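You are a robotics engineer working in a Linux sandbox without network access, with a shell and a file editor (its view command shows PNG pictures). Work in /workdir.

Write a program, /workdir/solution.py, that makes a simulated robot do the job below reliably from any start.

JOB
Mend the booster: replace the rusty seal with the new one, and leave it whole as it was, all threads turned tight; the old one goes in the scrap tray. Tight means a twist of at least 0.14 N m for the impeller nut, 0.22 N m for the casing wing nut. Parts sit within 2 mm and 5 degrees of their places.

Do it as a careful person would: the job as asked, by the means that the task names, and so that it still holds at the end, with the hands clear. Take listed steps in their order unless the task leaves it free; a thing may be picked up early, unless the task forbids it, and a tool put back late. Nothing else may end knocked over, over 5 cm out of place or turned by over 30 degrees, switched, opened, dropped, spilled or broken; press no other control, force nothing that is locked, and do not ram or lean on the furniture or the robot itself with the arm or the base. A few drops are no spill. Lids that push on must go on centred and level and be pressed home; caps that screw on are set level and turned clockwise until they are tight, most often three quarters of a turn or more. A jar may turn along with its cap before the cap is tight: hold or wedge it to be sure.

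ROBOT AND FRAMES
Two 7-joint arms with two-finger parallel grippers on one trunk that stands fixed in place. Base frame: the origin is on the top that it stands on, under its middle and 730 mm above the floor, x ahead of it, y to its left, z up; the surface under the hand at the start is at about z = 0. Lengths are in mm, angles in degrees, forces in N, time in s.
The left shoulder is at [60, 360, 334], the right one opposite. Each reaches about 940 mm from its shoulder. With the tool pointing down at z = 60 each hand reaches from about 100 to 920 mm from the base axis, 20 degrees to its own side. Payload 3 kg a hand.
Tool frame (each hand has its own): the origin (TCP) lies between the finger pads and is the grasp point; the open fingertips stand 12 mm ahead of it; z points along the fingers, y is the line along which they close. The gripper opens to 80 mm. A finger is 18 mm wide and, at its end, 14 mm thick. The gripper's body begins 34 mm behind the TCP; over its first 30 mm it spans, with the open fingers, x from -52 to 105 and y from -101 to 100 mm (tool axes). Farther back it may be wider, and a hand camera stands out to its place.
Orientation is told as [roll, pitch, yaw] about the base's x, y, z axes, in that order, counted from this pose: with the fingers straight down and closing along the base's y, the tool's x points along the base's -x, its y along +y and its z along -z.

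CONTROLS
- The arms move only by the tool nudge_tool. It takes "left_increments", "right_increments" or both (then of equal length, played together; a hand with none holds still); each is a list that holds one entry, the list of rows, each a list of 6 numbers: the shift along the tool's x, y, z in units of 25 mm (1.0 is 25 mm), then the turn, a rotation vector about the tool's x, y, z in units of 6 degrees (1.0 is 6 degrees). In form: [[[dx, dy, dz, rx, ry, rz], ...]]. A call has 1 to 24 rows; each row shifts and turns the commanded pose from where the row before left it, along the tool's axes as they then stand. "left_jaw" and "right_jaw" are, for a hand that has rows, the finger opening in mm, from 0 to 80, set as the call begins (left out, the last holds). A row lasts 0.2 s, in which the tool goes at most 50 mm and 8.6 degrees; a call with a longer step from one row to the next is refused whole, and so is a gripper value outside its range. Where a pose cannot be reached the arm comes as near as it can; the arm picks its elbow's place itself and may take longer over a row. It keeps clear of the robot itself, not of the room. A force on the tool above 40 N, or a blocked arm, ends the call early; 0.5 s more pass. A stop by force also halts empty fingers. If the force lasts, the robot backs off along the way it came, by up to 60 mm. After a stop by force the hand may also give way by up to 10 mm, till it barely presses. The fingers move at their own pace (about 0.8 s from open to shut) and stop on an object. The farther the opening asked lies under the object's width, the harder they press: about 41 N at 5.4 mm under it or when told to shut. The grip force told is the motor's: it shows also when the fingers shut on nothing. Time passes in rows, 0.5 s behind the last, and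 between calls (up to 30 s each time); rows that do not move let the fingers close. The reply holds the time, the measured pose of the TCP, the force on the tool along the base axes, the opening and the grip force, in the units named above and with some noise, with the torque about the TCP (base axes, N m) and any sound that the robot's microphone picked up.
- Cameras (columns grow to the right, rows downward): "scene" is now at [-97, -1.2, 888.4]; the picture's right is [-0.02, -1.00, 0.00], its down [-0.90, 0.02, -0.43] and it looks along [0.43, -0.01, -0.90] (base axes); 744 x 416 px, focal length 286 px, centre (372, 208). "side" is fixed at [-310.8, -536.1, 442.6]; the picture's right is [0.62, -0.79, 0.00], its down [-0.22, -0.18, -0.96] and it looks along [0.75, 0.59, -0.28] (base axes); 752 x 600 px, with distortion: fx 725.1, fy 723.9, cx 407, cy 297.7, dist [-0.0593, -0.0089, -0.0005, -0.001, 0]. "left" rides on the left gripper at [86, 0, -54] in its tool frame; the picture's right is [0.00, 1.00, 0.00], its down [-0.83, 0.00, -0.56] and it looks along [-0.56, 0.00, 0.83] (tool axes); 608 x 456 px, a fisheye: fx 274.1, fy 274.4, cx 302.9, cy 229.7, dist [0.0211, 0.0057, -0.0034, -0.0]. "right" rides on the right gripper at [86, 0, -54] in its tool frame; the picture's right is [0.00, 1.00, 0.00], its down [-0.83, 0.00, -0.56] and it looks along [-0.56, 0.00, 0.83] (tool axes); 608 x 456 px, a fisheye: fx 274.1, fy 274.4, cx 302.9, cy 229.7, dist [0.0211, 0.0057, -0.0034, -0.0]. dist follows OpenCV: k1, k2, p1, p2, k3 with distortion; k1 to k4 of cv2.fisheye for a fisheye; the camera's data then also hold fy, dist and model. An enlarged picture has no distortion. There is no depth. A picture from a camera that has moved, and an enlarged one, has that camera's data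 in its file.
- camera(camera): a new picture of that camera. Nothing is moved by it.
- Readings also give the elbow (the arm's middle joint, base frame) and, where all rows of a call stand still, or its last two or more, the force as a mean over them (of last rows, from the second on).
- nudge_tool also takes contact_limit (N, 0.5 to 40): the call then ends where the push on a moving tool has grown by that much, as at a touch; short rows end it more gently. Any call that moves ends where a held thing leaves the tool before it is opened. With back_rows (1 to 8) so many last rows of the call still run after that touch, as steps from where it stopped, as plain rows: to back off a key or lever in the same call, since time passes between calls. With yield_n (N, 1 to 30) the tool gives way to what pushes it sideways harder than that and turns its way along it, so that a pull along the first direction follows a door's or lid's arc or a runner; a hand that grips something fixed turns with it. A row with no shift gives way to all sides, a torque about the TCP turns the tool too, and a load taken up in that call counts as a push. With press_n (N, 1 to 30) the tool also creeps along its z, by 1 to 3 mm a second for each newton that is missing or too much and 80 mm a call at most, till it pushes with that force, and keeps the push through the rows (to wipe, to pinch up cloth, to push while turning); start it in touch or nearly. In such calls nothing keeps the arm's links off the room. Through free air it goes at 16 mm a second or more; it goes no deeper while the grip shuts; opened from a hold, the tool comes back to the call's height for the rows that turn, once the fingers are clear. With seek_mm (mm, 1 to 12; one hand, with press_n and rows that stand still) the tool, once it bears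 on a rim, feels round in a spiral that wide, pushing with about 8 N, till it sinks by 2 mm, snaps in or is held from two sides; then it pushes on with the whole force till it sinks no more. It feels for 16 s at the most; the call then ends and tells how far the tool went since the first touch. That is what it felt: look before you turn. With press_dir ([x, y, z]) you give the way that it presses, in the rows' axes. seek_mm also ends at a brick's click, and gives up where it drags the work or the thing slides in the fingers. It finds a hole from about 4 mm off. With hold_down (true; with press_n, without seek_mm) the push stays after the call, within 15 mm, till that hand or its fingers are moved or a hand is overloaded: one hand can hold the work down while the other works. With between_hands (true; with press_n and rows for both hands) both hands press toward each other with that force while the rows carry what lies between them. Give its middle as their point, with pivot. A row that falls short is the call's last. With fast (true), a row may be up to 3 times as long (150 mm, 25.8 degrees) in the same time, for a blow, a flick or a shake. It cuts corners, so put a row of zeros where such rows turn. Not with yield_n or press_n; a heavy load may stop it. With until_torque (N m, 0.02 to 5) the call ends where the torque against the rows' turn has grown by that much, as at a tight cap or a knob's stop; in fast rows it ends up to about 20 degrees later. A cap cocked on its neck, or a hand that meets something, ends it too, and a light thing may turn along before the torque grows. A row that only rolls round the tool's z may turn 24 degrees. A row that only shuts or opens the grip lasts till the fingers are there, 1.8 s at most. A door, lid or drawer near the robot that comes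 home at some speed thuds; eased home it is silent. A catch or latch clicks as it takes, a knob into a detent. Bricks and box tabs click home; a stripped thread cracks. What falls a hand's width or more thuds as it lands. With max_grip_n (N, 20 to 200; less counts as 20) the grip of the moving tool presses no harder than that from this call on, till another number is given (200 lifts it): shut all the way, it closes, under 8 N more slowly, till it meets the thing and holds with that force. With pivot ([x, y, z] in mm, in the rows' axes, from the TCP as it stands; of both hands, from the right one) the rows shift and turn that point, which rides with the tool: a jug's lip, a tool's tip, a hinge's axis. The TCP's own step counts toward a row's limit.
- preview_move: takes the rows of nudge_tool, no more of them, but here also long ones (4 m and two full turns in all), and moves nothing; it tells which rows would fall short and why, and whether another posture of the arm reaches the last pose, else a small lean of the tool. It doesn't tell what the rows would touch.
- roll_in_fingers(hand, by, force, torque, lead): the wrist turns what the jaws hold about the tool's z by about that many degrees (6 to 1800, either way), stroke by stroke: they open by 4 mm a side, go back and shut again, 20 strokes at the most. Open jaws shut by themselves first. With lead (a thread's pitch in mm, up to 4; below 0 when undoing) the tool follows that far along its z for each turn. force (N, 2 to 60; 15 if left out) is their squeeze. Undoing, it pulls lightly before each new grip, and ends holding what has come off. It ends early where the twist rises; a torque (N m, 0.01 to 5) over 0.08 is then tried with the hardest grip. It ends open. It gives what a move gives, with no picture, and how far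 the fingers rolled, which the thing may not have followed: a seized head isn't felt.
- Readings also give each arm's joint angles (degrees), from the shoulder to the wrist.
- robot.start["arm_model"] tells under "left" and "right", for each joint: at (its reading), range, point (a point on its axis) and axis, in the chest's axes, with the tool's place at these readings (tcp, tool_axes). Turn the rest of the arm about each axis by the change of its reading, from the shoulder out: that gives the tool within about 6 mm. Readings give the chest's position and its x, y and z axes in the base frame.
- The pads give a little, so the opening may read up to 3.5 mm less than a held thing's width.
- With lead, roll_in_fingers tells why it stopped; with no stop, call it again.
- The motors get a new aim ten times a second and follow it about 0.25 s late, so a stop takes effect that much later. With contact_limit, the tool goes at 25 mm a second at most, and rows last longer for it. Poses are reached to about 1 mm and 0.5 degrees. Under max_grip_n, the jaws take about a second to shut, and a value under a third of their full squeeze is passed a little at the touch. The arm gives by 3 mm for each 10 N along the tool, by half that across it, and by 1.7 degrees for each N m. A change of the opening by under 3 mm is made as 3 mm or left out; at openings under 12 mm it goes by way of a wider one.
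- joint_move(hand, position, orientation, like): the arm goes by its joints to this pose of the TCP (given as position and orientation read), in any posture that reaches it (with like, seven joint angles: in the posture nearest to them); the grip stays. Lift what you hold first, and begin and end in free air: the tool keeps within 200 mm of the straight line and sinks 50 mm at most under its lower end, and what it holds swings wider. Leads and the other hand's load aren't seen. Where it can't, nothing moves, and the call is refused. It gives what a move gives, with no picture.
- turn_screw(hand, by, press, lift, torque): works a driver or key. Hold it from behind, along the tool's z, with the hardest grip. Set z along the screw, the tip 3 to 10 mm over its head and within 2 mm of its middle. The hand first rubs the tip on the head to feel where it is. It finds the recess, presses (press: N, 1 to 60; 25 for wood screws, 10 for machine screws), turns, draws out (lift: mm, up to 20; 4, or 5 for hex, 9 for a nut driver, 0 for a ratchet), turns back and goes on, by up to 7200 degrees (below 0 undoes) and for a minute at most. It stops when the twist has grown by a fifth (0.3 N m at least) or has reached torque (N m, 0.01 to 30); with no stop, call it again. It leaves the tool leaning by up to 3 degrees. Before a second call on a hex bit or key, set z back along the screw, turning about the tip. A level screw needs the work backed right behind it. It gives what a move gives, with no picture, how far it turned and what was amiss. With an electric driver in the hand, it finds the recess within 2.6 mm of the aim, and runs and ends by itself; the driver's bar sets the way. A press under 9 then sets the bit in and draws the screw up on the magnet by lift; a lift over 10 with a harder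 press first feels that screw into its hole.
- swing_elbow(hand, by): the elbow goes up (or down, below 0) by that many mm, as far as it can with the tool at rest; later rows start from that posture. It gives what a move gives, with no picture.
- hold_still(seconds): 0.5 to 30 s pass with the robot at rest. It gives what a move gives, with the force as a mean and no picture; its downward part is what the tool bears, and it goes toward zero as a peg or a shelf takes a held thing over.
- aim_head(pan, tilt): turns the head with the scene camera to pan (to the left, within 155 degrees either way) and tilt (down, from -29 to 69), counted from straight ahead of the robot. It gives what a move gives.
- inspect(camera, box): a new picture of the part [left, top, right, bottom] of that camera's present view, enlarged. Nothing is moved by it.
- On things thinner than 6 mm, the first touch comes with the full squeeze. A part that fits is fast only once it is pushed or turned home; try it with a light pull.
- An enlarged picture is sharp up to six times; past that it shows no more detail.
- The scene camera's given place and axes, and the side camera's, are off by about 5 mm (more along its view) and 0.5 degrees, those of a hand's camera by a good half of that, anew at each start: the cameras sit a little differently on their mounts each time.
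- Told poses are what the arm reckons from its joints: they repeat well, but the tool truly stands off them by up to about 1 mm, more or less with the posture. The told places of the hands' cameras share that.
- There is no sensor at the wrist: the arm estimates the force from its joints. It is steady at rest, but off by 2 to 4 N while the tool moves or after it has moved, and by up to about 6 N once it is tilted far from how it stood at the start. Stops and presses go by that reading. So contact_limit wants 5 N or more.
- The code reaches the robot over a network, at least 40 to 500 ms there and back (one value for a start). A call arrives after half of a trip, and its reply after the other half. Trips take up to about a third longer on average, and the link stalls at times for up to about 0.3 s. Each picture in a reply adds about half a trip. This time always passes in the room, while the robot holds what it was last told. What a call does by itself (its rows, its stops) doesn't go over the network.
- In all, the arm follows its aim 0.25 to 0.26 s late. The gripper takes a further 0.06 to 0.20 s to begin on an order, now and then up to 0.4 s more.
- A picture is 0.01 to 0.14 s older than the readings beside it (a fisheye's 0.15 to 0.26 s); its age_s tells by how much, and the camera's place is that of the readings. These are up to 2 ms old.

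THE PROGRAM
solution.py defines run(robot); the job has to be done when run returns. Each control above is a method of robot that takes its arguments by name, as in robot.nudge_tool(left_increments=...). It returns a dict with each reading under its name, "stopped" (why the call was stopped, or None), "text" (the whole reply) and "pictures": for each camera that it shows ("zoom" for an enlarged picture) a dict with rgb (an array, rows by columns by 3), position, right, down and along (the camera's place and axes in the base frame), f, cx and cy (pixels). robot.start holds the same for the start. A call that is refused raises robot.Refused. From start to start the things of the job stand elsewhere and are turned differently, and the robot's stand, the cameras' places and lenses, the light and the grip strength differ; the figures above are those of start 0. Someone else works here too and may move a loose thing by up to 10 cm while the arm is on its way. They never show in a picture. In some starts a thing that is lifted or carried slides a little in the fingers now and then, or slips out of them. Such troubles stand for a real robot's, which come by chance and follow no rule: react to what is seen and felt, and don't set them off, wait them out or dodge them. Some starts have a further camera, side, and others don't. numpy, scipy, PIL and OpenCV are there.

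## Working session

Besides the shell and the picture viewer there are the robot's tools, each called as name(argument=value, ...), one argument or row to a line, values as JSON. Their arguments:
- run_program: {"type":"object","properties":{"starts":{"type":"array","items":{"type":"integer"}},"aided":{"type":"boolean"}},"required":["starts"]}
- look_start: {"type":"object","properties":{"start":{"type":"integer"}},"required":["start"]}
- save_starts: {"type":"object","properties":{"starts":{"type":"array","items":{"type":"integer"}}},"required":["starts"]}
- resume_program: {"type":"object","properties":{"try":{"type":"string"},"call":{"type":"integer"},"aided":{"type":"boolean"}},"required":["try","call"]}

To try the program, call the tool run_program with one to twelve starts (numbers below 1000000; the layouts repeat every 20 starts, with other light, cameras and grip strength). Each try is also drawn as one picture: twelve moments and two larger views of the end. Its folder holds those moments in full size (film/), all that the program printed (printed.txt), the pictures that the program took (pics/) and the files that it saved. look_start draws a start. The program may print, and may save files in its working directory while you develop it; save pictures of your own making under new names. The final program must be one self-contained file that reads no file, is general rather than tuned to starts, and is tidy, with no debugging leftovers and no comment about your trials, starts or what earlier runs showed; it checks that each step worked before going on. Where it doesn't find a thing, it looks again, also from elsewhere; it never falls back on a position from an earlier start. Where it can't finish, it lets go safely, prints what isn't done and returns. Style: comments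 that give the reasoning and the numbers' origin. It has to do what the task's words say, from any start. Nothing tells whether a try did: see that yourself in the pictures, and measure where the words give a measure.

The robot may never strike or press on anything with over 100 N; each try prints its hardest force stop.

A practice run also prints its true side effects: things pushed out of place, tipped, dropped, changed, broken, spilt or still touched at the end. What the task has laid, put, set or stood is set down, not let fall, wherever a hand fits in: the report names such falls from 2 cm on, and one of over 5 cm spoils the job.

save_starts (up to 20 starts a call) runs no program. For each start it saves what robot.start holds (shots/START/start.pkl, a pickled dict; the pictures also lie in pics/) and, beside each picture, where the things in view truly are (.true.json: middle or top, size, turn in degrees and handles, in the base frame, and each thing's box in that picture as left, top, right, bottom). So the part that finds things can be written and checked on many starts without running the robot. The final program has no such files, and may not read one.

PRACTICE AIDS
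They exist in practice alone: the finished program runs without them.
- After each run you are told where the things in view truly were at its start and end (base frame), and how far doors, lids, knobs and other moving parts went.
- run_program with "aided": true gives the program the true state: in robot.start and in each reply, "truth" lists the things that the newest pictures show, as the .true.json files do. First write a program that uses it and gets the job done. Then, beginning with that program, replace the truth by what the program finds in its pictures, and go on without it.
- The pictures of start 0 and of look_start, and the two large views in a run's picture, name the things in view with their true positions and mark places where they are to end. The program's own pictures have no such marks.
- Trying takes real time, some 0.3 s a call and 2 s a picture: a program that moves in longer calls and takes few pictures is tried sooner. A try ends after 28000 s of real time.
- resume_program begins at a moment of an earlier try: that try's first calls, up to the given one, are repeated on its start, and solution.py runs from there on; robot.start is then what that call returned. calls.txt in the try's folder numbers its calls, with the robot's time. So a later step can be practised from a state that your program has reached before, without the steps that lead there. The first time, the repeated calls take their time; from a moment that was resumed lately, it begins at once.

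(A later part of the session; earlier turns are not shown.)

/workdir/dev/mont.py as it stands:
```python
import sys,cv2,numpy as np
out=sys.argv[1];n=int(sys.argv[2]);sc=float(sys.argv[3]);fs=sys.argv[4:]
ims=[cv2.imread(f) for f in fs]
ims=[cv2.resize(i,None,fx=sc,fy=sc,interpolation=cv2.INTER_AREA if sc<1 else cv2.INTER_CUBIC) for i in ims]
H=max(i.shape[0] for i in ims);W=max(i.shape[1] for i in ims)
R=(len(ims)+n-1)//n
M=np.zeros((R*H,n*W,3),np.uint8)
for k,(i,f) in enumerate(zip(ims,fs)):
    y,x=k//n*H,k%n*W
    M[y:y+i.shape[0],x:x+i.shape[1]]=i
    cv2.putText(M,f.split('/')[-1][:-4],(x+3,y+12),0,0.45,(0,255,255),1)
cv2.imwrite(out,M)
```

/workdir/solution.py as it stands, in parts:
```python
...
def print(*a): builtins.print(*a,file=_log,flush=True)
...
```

View /tmp/m.png

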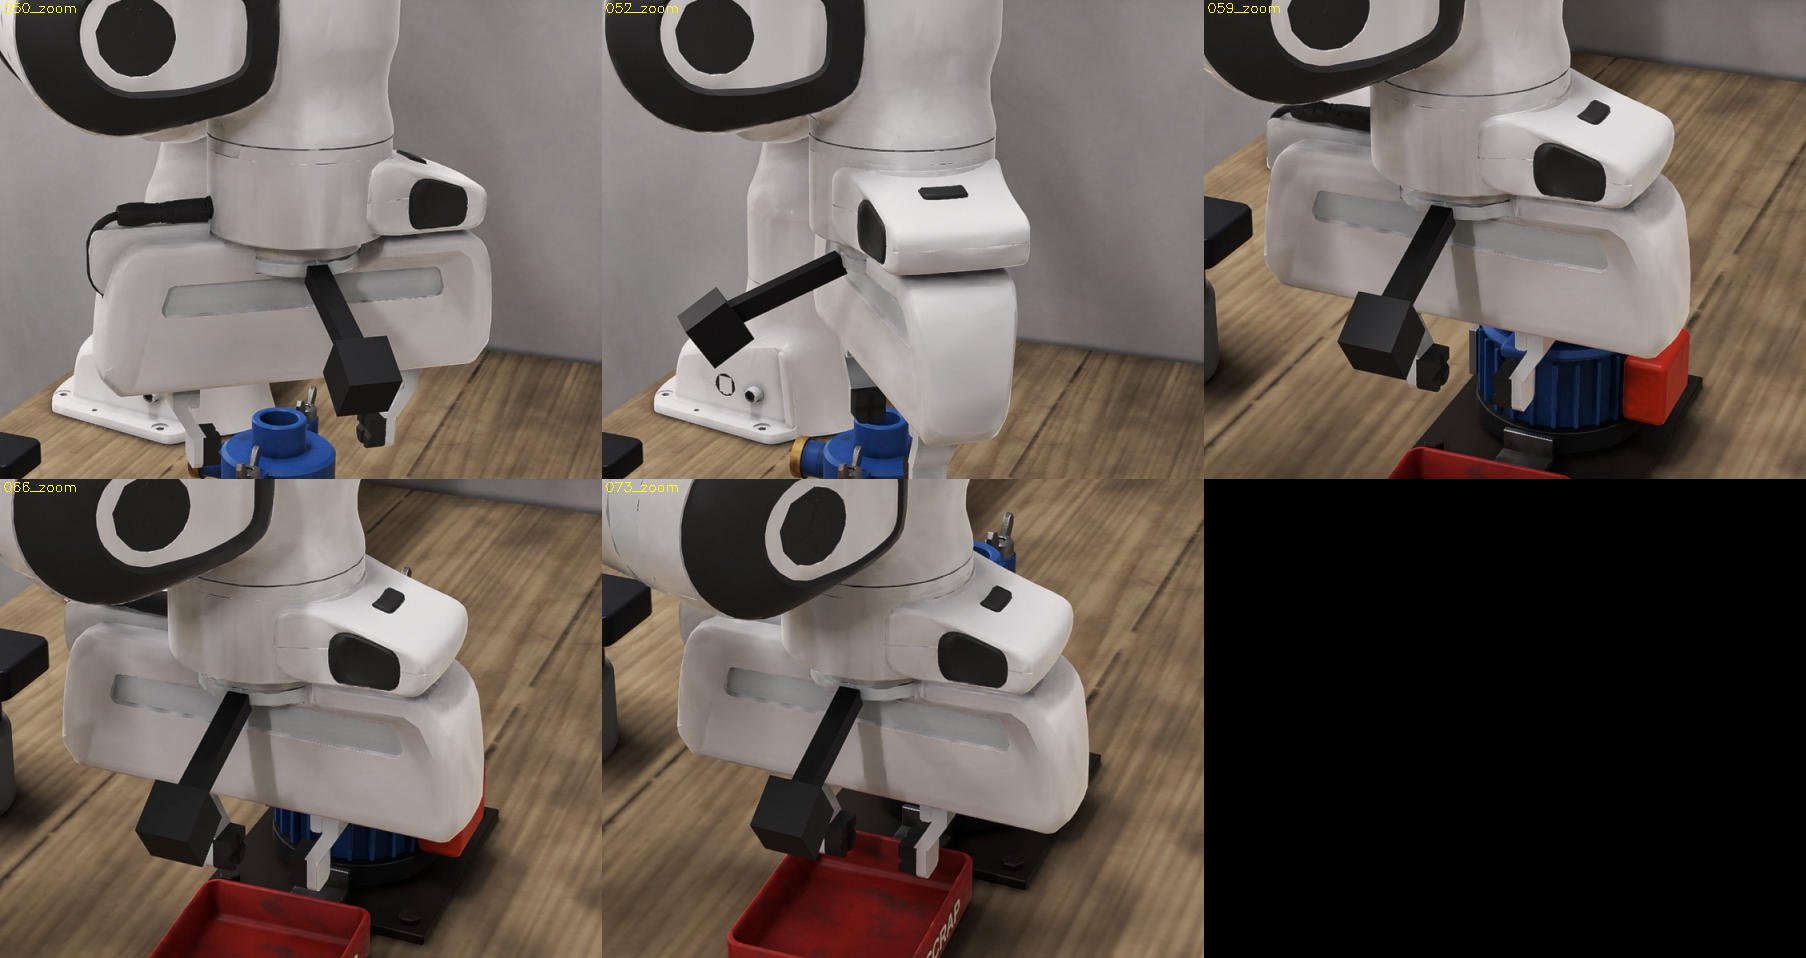

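```bash
cd /workdir; echo ------; cat dev/base.py; ls runs; ls shots/0 shots/0/pics
```

```text
------
import math, json, pickle
import numpy as np, cv2
from scipy.spatial.transform import Rotation as Rot
_log=open('log.txt','w')
import builtins
def print(*a): builtins.print(*a,file=_log,flush=True)
R0=np.diag([-1.,1.,-1.])
def Rof(rpy): return Rot.from_euler('xyz',rpy,degrees=True).as_matrix()@R0
def rpyof(R): return Rot.from_matrix(R@R0.T).as_euler('xyz',degrees=True)
def extra(rep):
    return ' | '.join(l for l in rep['text'].split('\n') if not l.startswith(('time_s','left_','right_','chest ','head pan','left joints','right joints','stops so far','stopped in')))
class Arm:
    def __init__(s,robot,hand):
        s.r=robot;s.h=hand;s.sync(robot.start)
    def sync(s,rep):
        s.last=rep
        s.p=np.array(rep[s.h+'_position'],float);s.R=Rof(rep[s.h+'_orientation'])
    def rows(s,p,R,step=40,ang=8,n=None):
        d=np.asarray(p,float)-s.p; rv=Rot.from_matrix(s.R.T@R).as_rotvec()
        n=n or max(1,math.ceil(np.linalg.norm(d)/step),math.ceil(np.degrees(np.linalg.norm(rv))/ang))
        out=[];Rc=s.R
        for i in range(n):
            out.append(list(Rc.T@d/n/25)+list(np.degrees(rv)/n/6))
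            Rc=Rc@Rot.from_rotvec(rv/n).as_matrix()
        return [[float(x) for x in r] for r in out]
    def go(s,p,R=None,jaw=None,step=40,ang=8,n=None,**kw):
        R=s.R if R is None else R
        rows=s.rows(p,R,step,ang,n)
        for i in range(0,len(rows),24):
            a={s.h+'_increments':[rows[i:i+24]]}
            if jaw is not None:a[s.h+'_jaw']=jaw
            rep=s.r.nudge_tool(**a,**kw)
            s.last=rep
            if rep['stopped']: break
        if rep['stopped']: s.sync(rep)
        else: s.p=np.asarray(p,float);s.R=R
        s.show(rep,'go %s'%np.round(p,1))
        return rep
    def show(s,rep,tag=''):
        h=s.h
        print(tag,'t',rep['time_s'],rep[h+'_position'],rep[h+'_orientation'],'F',rep[h+'_ft_force'],'M',rep[h+'_moment'],'op',rep[h+'_opening'],rep[h+'_gripper_force'],'q7',rep[h+'_joint angles'][6],(rep['stopped'] or '')[:95],extra(rep))
    def roll(s,deg,dz=0,jaw=None,per=24,**kw):
        # deg: yaw change (ccw from above), dz: up
        n=max(1,math.ceil(abs(deg)/per))
        rows=[[0,0,-dz/n/25,0,0,-deg/n/6]]*n
        a={s.h+'_increments':[rows]}
        if jaw is not None:a[s.h+'_jaw']=jaw
        rep=s.r.nudge_tool(**a,**kw); s.last=rep
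        if rep['stopped']: s.sync(rep)
        else:
            s.p=s.p-s.R[:,2]*dz; s.R=s.R@Rot.from_euler('z',-deg,degrees=True).as_matrix()
        s.show(rep,'roll %s'%deg);return rep
    def seq(s,items,jaw=None,tag='seq',**kw):
        # items: ('w',n) | ('z',dz,n) | ('r',deg,dz)
        rows=[];dzs=0;dg=0
        for it in items:
            if it[0]=='w': rows+=[[0]*6]*it[1]
            elif it[0]=='z': rows+=[[0,0,-it[1]/it[2]/25,0,0,0]]*it[2];dzs+=it[1]
            else:
                n=math.ceil(abs(it[1])/23); rows+=[[0,0,-it[2]/n/25,0,0,-it[1]/n/6]]*n;dzs+=it[2];dg+=it[1]
        a={s.h+'_increments':[rows]}
        if jaw is not None:a[s.h+'_jaw']=jaw
        rep=s.r.nudge_tool(**a,**kw); s.last=rep
        if rep['stopped']: s.sync(rep)
        else:
            s.p=s.p-s.R[:,2]*dzs; s.R=s.R@Rot.from_euler('z',-dg,degrees=True).as_matrix()
        s.show(rep,tag);return rep
    def settle(s,p,R=None,tol=0.25,n=4):
        R=s.R if R is None else R
        for i in range(n):
            s.sync(s.last)
            if np.linalg.norm(s.p-p)<tol and i: break
            s.go(p,R)
        s.p=np.array(p,float);s.R=R
    def jaw(s,w,**kw):
        rep=s.r.nudge_tool(**{s.h+'_increments':[[[0]*6]],s.h+'_jaw':w},**kw);s.last=rep
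        s.show(rep,'jaw %s'%w);return rep
def truth(rep,names=None):
    for t in rep.get('truth',[]):
        if names is None or any(n in t['name'] for n in names): print('    T',t['name'],t.get('centre') or t.get('top'),t['size'],'yaw',t['yaw'],'tilt',t.get('tilt'),t.get('foot_top_z'))
def proj(c,P):
    d=np.asarray(P,float)-c['position'];x,y,z=d@c['right'],d@c['down'],d@c['along']
    if c.get('model')=='fisheye':
        r=np.hypot(x,y);th=np.arctan2(r,z);k=c['dist'];td=th*(1+k[0]*th**2+k[1]*th**4+k[2]*th**6+k[3]*th**8)
        return np.array([c['cx']+c['f']*td*x/r,c['cy']+c['fy']*td*y/r]).T
    return np.array([c['cx']+c['f']*x/z,c['cy']+c.get('fy',c['f'])*y/z]).T
def zoom(robot,cam,c,P,half):
    u,v=proj(c,P);H,W=c['rgb'].shape[:2]
    return robot.inspect(camera=cam,box=[float(max(0,u-half)),float(max(0,v-half*H/W)),float(min(W,u+half)),float(min(H,v+half*H/W))])


def is_off(A):
    if A.last['right_ft_force'][2]<-4: return False
    z=A.last['right_position'][2]
    r=A.seq([('z',3,2),('w',1)],tag='confirm')
    return r['right_ft_force'][2]>-4 and r['right_position'][2]-z>2
def unwing(A,xy):
    A.go([*xy,190],Rof([0,0,90]),jaw=30)
    A.go([*xy,145.],step=15)
    A.seq([('w',5),('r',105,0.3)],jaw=0,max_grip_n=60)
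    foot=127.25;back=205
    for k in range(24):
        z=max(145,foot+13.5); up=foot+36
        A.seq([('w',1),('z',up-A.p[2],2),('r',-back,0),('z',z-up,3)],jaw=28)
        r=A.seq([('w',4),('r',back,0.5)]+([('z',3,1),('w',1)] if k>8 else []),jaw=0,tag='turn%d'%k)
        foot+=back/360; back=180
        if k>8 and is_off(A): print('off at',foot);return
    raise SystemExit
def unhex(A,xy):
    A.go([*xy,170],Rof([0,0,0]),jaw=30)
    A.go([*xy,133.5],step=15)
    foot=119
    for k in range(24):
        r=A.seq([('w',4),('r',180,0.6)]+([('z',3,1),('w',1)] if k>2 else []),jaw=0,tag='hturn%d'%k)
        foot+=0.6
        if k>2 and is_off(A): print('off at',foot);return
        if k%4==0: r=A.r.inspect(camera='right',box=[220,220,380,380]);truth(r,['impeller'])
        A.seq([('w',2),('r',-180,foot+14.5-A.p[2])],jaw=30)
    raise SystemExit
def place(A,xy,z,jaw):
    A.go([*xy,A.p[2]],Rof([0,0,90])); A.go([*xy,z+6]); A.go([*xy,z-3],step=1.,contact_limit=6)
    p=A.p.copy()
    A.jaw(jaw); A.go([*xy,200]); return p
002_start9
003_start9
004_start9
005_start19
005_start9
006_start9
007_start9
008_start9
shots/0:
pics
start.pkl

shots/0/pics:
000_left.json
000_left.png
000_left.true.json
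000_right.json
000_right.png
000_right.true.json
000_scene.json
000_scene.png
000_scene.true.json
000_side.json
000_side.png
000_side.true.json
```

View /workdir/start0/pics/000_scene.png

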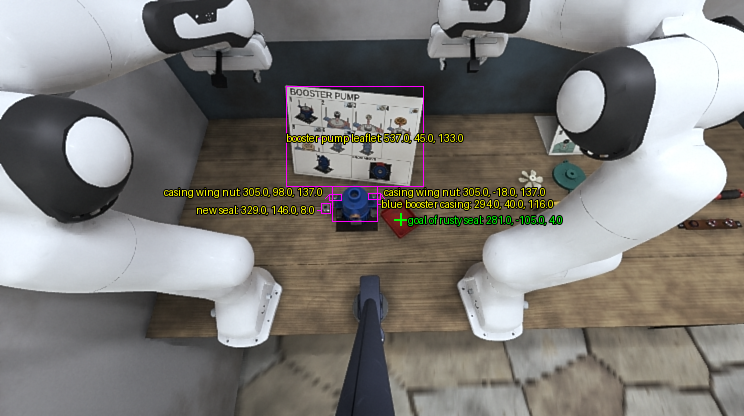

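```bash
cd /workdir; python3 dev/mont.py /tmp/m1.png 3 0.9 shots/{0,1,2,3,4,5,6,7,8,9,10,11}/pics/000_scene.png; cat shots/0/pics/000_scene.true.json | head -c 3500; ls runs/007_start9 runs/007_start9/pics | head -60
```

```text
{"time_s": 0.0, "things": [{"name": "new seal", "centre": [329.0, 146.0, 8.0], "size": [28.0, 28.0, 16.0], "yaw": -34.0, "tilt": 0, "foot_top_z": [0.0, 16.0], "box": [321, 203, 330, 213]}, {"name": "blue booster casing", "centre": [294.0, 40.0, 116.0], "size": [135.0, 103.0, 68.0], "yaw": -90.0, "tilt": 0, "foot_top_z": [82.0, 150.0], "box": [332, 186, 377, 221]}, {"name": "casing wing nut", "centre": [305.0, 98.0, 137.0], "size": [37.0, 16.0, 20.0], "yaw": -90.0, "tilt": 0, "foot_top_z": [127.0, 146.0], "box": [329, 194, 341, 200]}, {"name": "casing wing nut", "centre": [305.0, -18.0, 137.0], "size": [37.0, 16.0, 20.0], "yaw": -90.0, "tilt": 0, "foot_top_z": [127.0, 146.0], "box": [368, 193, 380, 199]}, {"name": "scrap tray", "top": [281.0, -105.0, 4.0], "size": [100.0, 80.0], "yaw": 35.0}, {"name": "booster pump leaflet", "centre": [537.0, 45.0, 133.0], "size": [420.0, 193.0, 265.0], "yaw": -99.0, "tilt": 0, "foot_top_z": [0.0, 265.0], "box": [286, 86, 423, 186]}]}runs/007_start9:
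calls.txt
film
film.png
log.txt
pics
printed.txt
solution.py

runs/007_start9/pics:
168_zoom.json
168_zoom.png
169_side.json
169_side.png
179_zoom.json
179_zoom.png
180_zoom.json
180_zoom.png
189_zoom.json
189_zoom.png
190_zoom.json
190_zoom.png
195_zoom.json
195_zoom.png
196_zoom.json
196_zoom.png
205_zoom.json
205_zoom.png
206_zoom.json
206_zoom.png
215_zoom.json
215_zoom.png
216_zoom.json
216_zoom.png
224_zoom.json
224_zoom.png
225_zoom.json
225_zoom.png
229_zoom.json
229_zoom.png
240_zoom.json
240_zoom.png
241_zoom.json
241_zoom.png
246_zoom.json
246_zoom.png
247_zoom.json
247_zoom.png
250_zoom.json
250_zoom.png
251_zoom.json
251_zoom.png
252_zoom.json
252_zoom.png
```

View /tmp/m1.png

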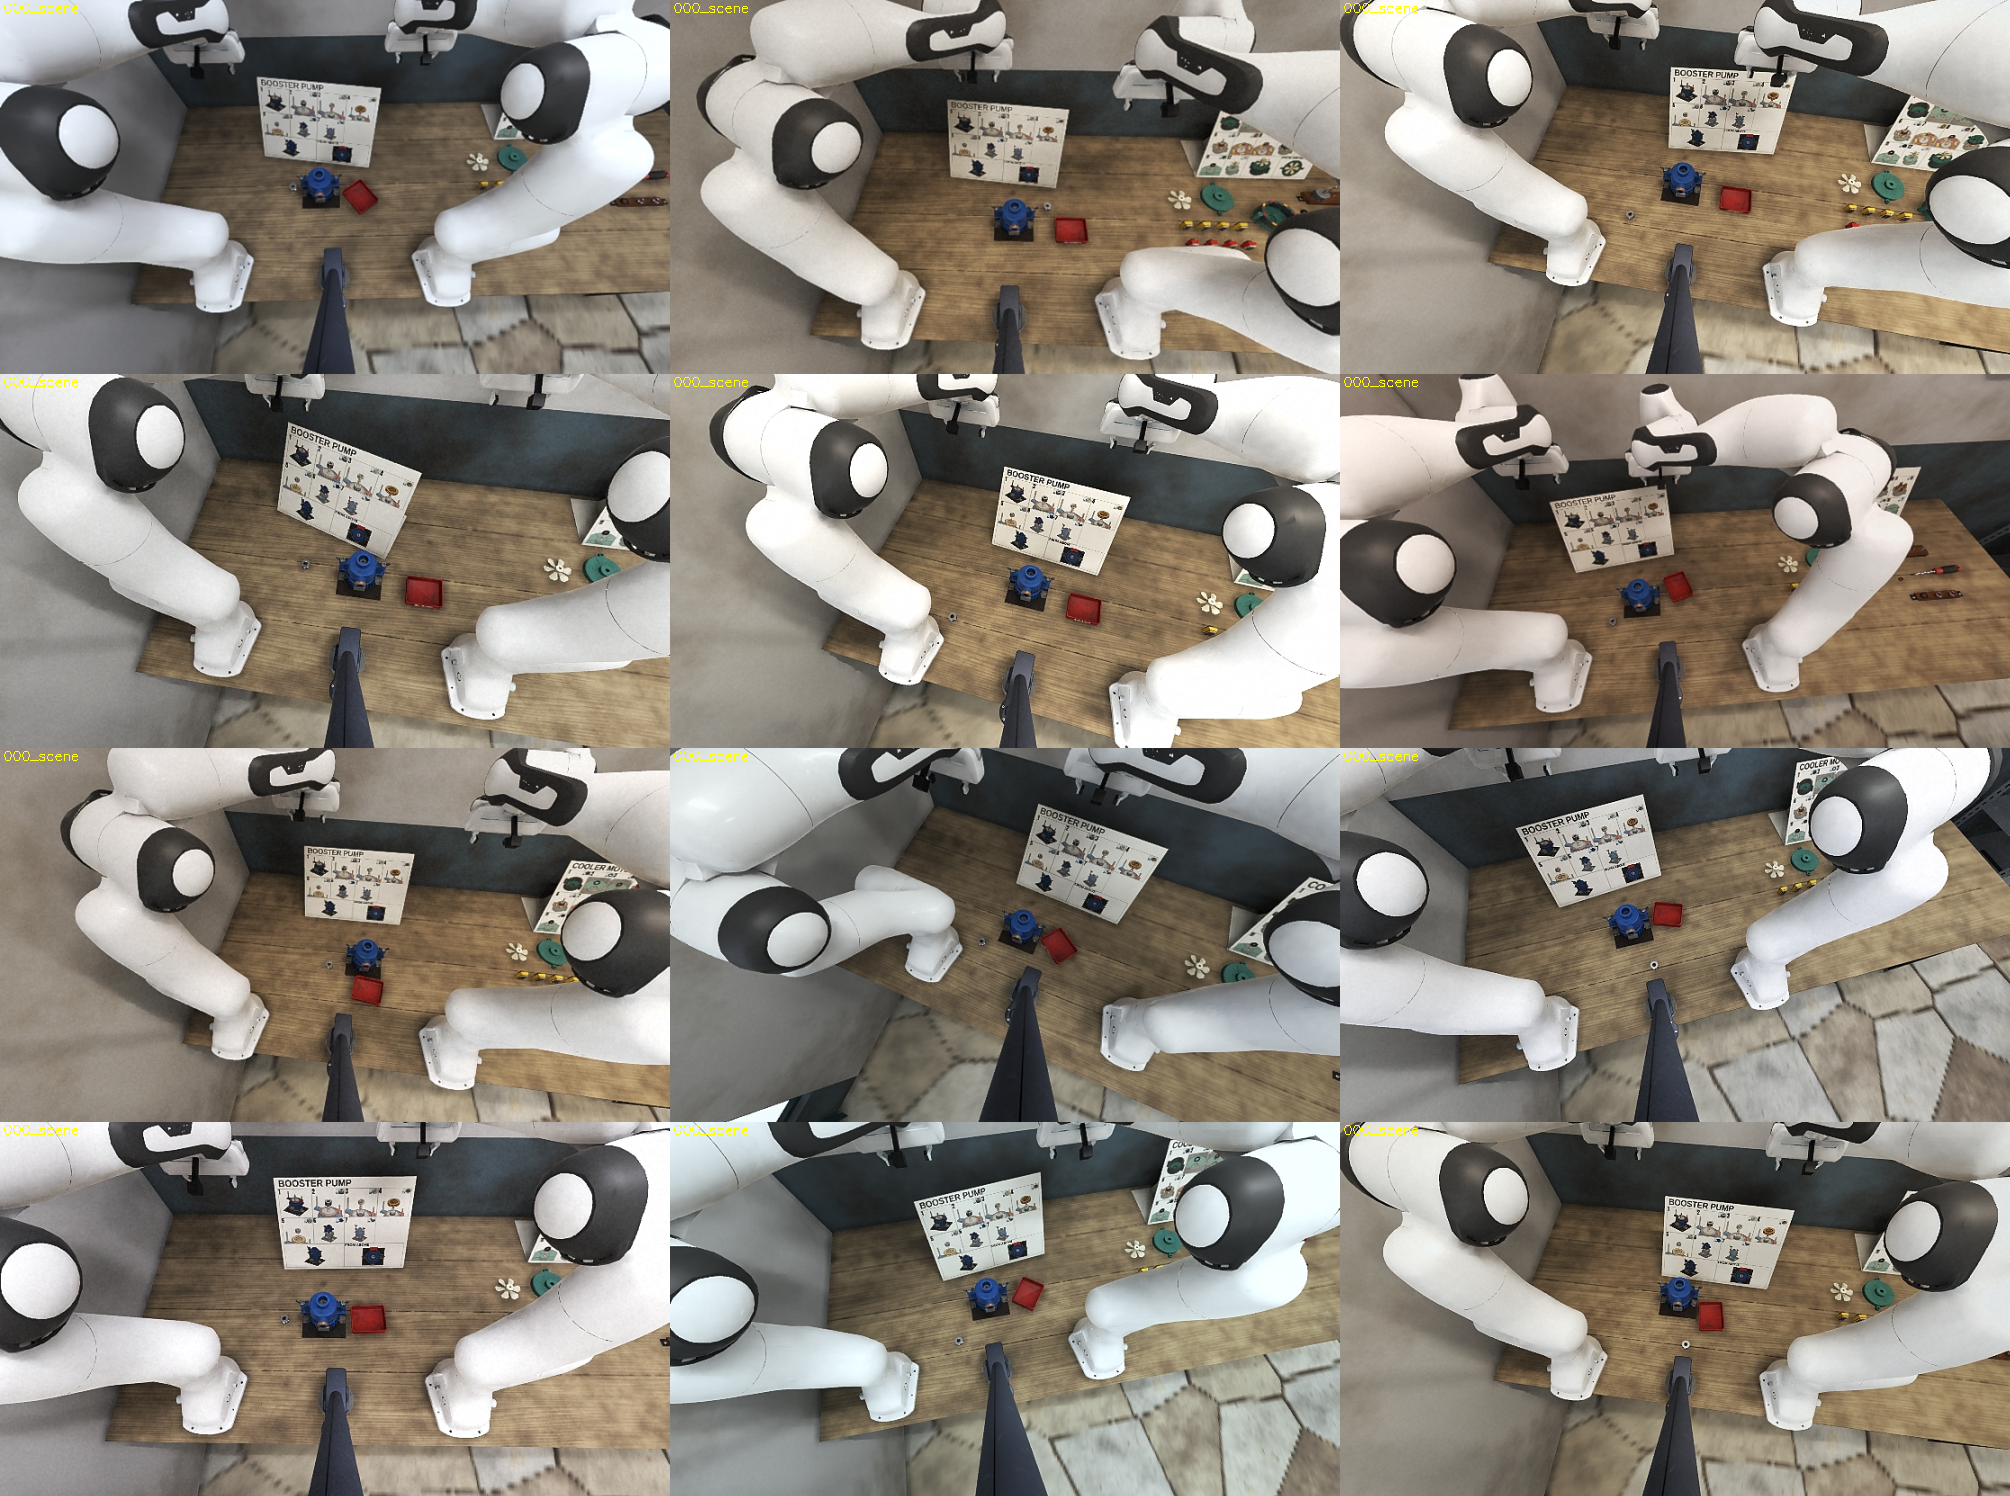

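```bash
cd /workdir; cat dev/mont.py; python3 - <<'E'
import json
for s in range(20):
    t=json.load(open(f'shots/{s}/pics/000_scene.true.json'))['things']
    d={}
    for x in t: d.setdefault(x['name'],[]).append(x)
    w=d.get('casing wing nut',[])
    c=d['blue booster casing'][0]['centre']
    f=lambda n:(d[n][0].get('centre') or d[n][0]['top'])[:2]+[d[n][0]['yaw']] if n in d else None
    print(s,'pump',(c[0]+11.5,c[1]),d['blue booster casing'][0]['yaw'],'seal',f('new seal'),'tray',f('scrap tray'),'leaf',f('booster pump leaflet'))
E
python3 dev/mont.py /tmp/m2.png 5 0.6 runs/007_start9/pics/*zoom.png; cat runs/007_start9/solution.py | sed -n '/^def run/,$p'
```

```text
import sys,cv2,numpy as np
out=sys.argv[1];n=int(sys.argv[2]);sc=float(sys.argv[3]);fs=sys.argv[4:]
ims=[cv2.imread(f) for f in fs]
ims=[cv2.resize(i,None,fx=sc,fy=sc,interpolation=cv2.INTER_AREA if sc<1 else cv2.INTER_CUBIC) for i in ims]
H=max(i.shape[0] for i in ims);W=max(i.shape[1] for i in ims)
R=(len(ims)+n-1)//n
M=np.zeros((R*H,n*W,3),np.uint8)
for k,(i,f) in enumerate(zip(ims,fs)):
    y,x=k//n*H,k%n*W
    M[y:y+i.shape[0],x:x+i.shape[1]]=i
    cv2.putText(M,f.split('/')[-1][:-4],(x+3,y+12),0,0.45,(0,255,255),1)
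cv2.imwrite(out,M)
0 pump (305.5, 40.0) -90.0 seal [329.0, 146.0, -34.0] tray [281.0, -105.0, 35.0] leaf [537.0, 45.0, -99.0]
1 pump (304.5, -10.0) -90.0 seal [380.0, -133.0, 30.0] tray [285.0, -210.0, -90.0] leaf [581.0, 29.0, -96.0]
2 pump (304.5, 40.0) -90.0 seal [169.0, 206.0, 99.0] tray [285.0, -160.0, -90.0] leaf [586.0, -82.0, -85.0]
3 pump (254.5, -10.0) -90.0 seal [279.0, 171.0, 50.0] tray [235.0, -210.0, -90.0] leaf [495.0, 82.0, -110.0]
4 pump (304.5, 40.0) -90.0 seal [143.0, 265.0, 28.0] tray [285.0, -160.0, -90.0] leaf [545.0, 5.0, -95.0]
5 pump (254.5, 90.0) -90.0 seal [183.0, 200.0, 169.0] tray [303.0, -55.0, 18.0] leaf [527.0, 169.0, -82.0]
6 pump (304.5, -60.0) -90.0 seal [276.0, 75.0, 51.0] tray [188.0, -80.0, 82.0] leaf [596.0, 4.0, -90.0]
7 pump (205.5, 90.0) -90.0 seal [116.0, 212.0, -98.0] tray [208.0, -55.0, -126.0] leaf [483.0, -28.0, -93.0]
8 pump (304.5, 40.0) -90.0 seal [146.0, -10.0, 149.0] tray [327.0, -103.0, 70.0] leaf [584.0, 97.0, -83.0]
9 pump (255.5, 40.0) -90.0 seal [253.0, 170.0, -162.0] tray [253.0, -102.0, 93.0] leaf [546.0, -22.0, -89.0]
10 pump (254.5, -10.0) -90.0 seal [125.0, 119.0, -32.0] tray [258.0, -160.0, -36.0] leaf [494.0, -46.0, -83.0]
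11 pump (304.5, 40.0) -90.0 seal [138.0, -4.0, 173.0] tray [256.0, -85.0, -173.0] leaf [503.0, -89.0, -92.0]
12 pump (255.5, 90.0) -90.0 seal [105.0, 128.0, -45.0] tray [238.0, -51.0, 12.0] leaf [465.0, -4.0, -84.0]
13 pump (254.5, -10.0) -90.0 seal [240.0, 118.0, -117.0] tray [279.0, -159.0, 53.0] leaf [528.0, -110.0, -91.0]
14 pump (304.5, 90.0) -90.0 seal [428.0, 175.0, -164.0] tray [324.0, -66.0, -126.0] leaf [596.0, 168.0, -97.0]
15 pump (304.5, 40.0) -90.0 seal [82.0, 62.0, 88.0] tray [271.0, -99.0, -144.0] leaf [488.0, 70.0, -92.0]
16 pump (305.5, 140.0) -90.0 seal [313.0, 282.0, 51.0] tray [273.0, 2.0, -11.0] leaf [552.0, 156.0, -75.0]
17 pump (304.5, -10.0) -90.0 seal [423.0, -110.0, -15.0] tray [316.0, -159.0, -130.0] leaf [595.0, 47.0, -82.0]
18 pump (254.5, -10.0) -90.0 seal [103.0, 55.0, 4.0] tray [235.0, -210.0, -90.0] leaf [538.0, -27.0, -82.0]
19 pump (305.5, 40.0) -90.0 seal [406.0, 152.0, -45.0] tray [339.0, -108.0, 69.0] leaf [563.0, 102.0, -96.0]
def run(robot):
    A=Arm(robot,'right'); side=robot.camera(camera='side')['pictures']['side']
    C=np.array([255.,40,0])
    def look(names,z=105):
        r=zoom(robot,'side',side,C+[0,0,z],63);truth(r,names)
        r=robot.inspect(camera='right',box=[200,170,400,370]);truth(r,names)
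    A.go(C+[0,0,170],Rof([0,0,90]),jaw=75)
    A.settle(C+[0,0,140])
    A.go(C+[0,0,119],step=10)
    A.jaw(0,max_grip_n=60)
    A.go(A.p+[0,0,30],step=3);A.go(A.p+[0,0,30])
    look(['imp','seal','spac'],120)
    place(A,[390,-130],12.5,75)
    A.go(C+[0,0,170],Rof([0,0,90]),jaw=40)
    A.go(C+[0,0,150])
    look(['seal','spac'])
    A.go(C+[0,0,112],step=10)
    A.jaw(0)
    A.go(A.p+[0,0,35],step=3);A.go(A.p+[0,0,25])
    look(['seal','spac'],120)
    place(A,[340,-160],14,40)
    A.go(C+[0,0,170],Rof([0,0,90]),jaw=42)
    A.go(C+[0,0,150])
    look(['seal','spac'])
    A.go(C+[0,0,101],step=10)
    A.jaw(0)
    for i in range(3): A.go(A.p+[0,0,4],step=2)
    A.go(A.p+[0,0,35],step=3);A.go(A.p+[0,0,25])
    look(['seal','spac'],120)
    place(A,[253,-102],23,40)
    A.go(C+[0,0,200],Rof([0,0,90]));A.go(C+[0,0,150])
    look(['seal','spac'])
    A.go(C+[0,0,200]);A.go([253,170,200],Rof([0,0,90]),jaw=42)
    A.go([253,170,60]);r=robot.inspect(camera='right',box=[200,170,400,370]);truth(r,['seal'])
    A.settle([253,170,40.]);A.go([253,170,19],step=10)
    A.jaw(0);A.go([253,170,180]);A.go(C+[0,0,180])
    A.settle(C+[0,0,155]);look(['seal','spac'],120)
    A.go(C+[0,0,145],step=2,contact_limit=6)
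    A.go(C+[0,0,130],step=2,contact_limit=6)
    A.go(C+[0,0,110],step=2,contact_limit=6)
    A.go(C+[0,0,96],step=1,contact_limit=10)
    look(['seal'])
    A.jaw(42);A.go(C+[0,0,160]);look(['seal'])
    r=robot.inspect(camera='scene',box=[340,150,540,260])
```

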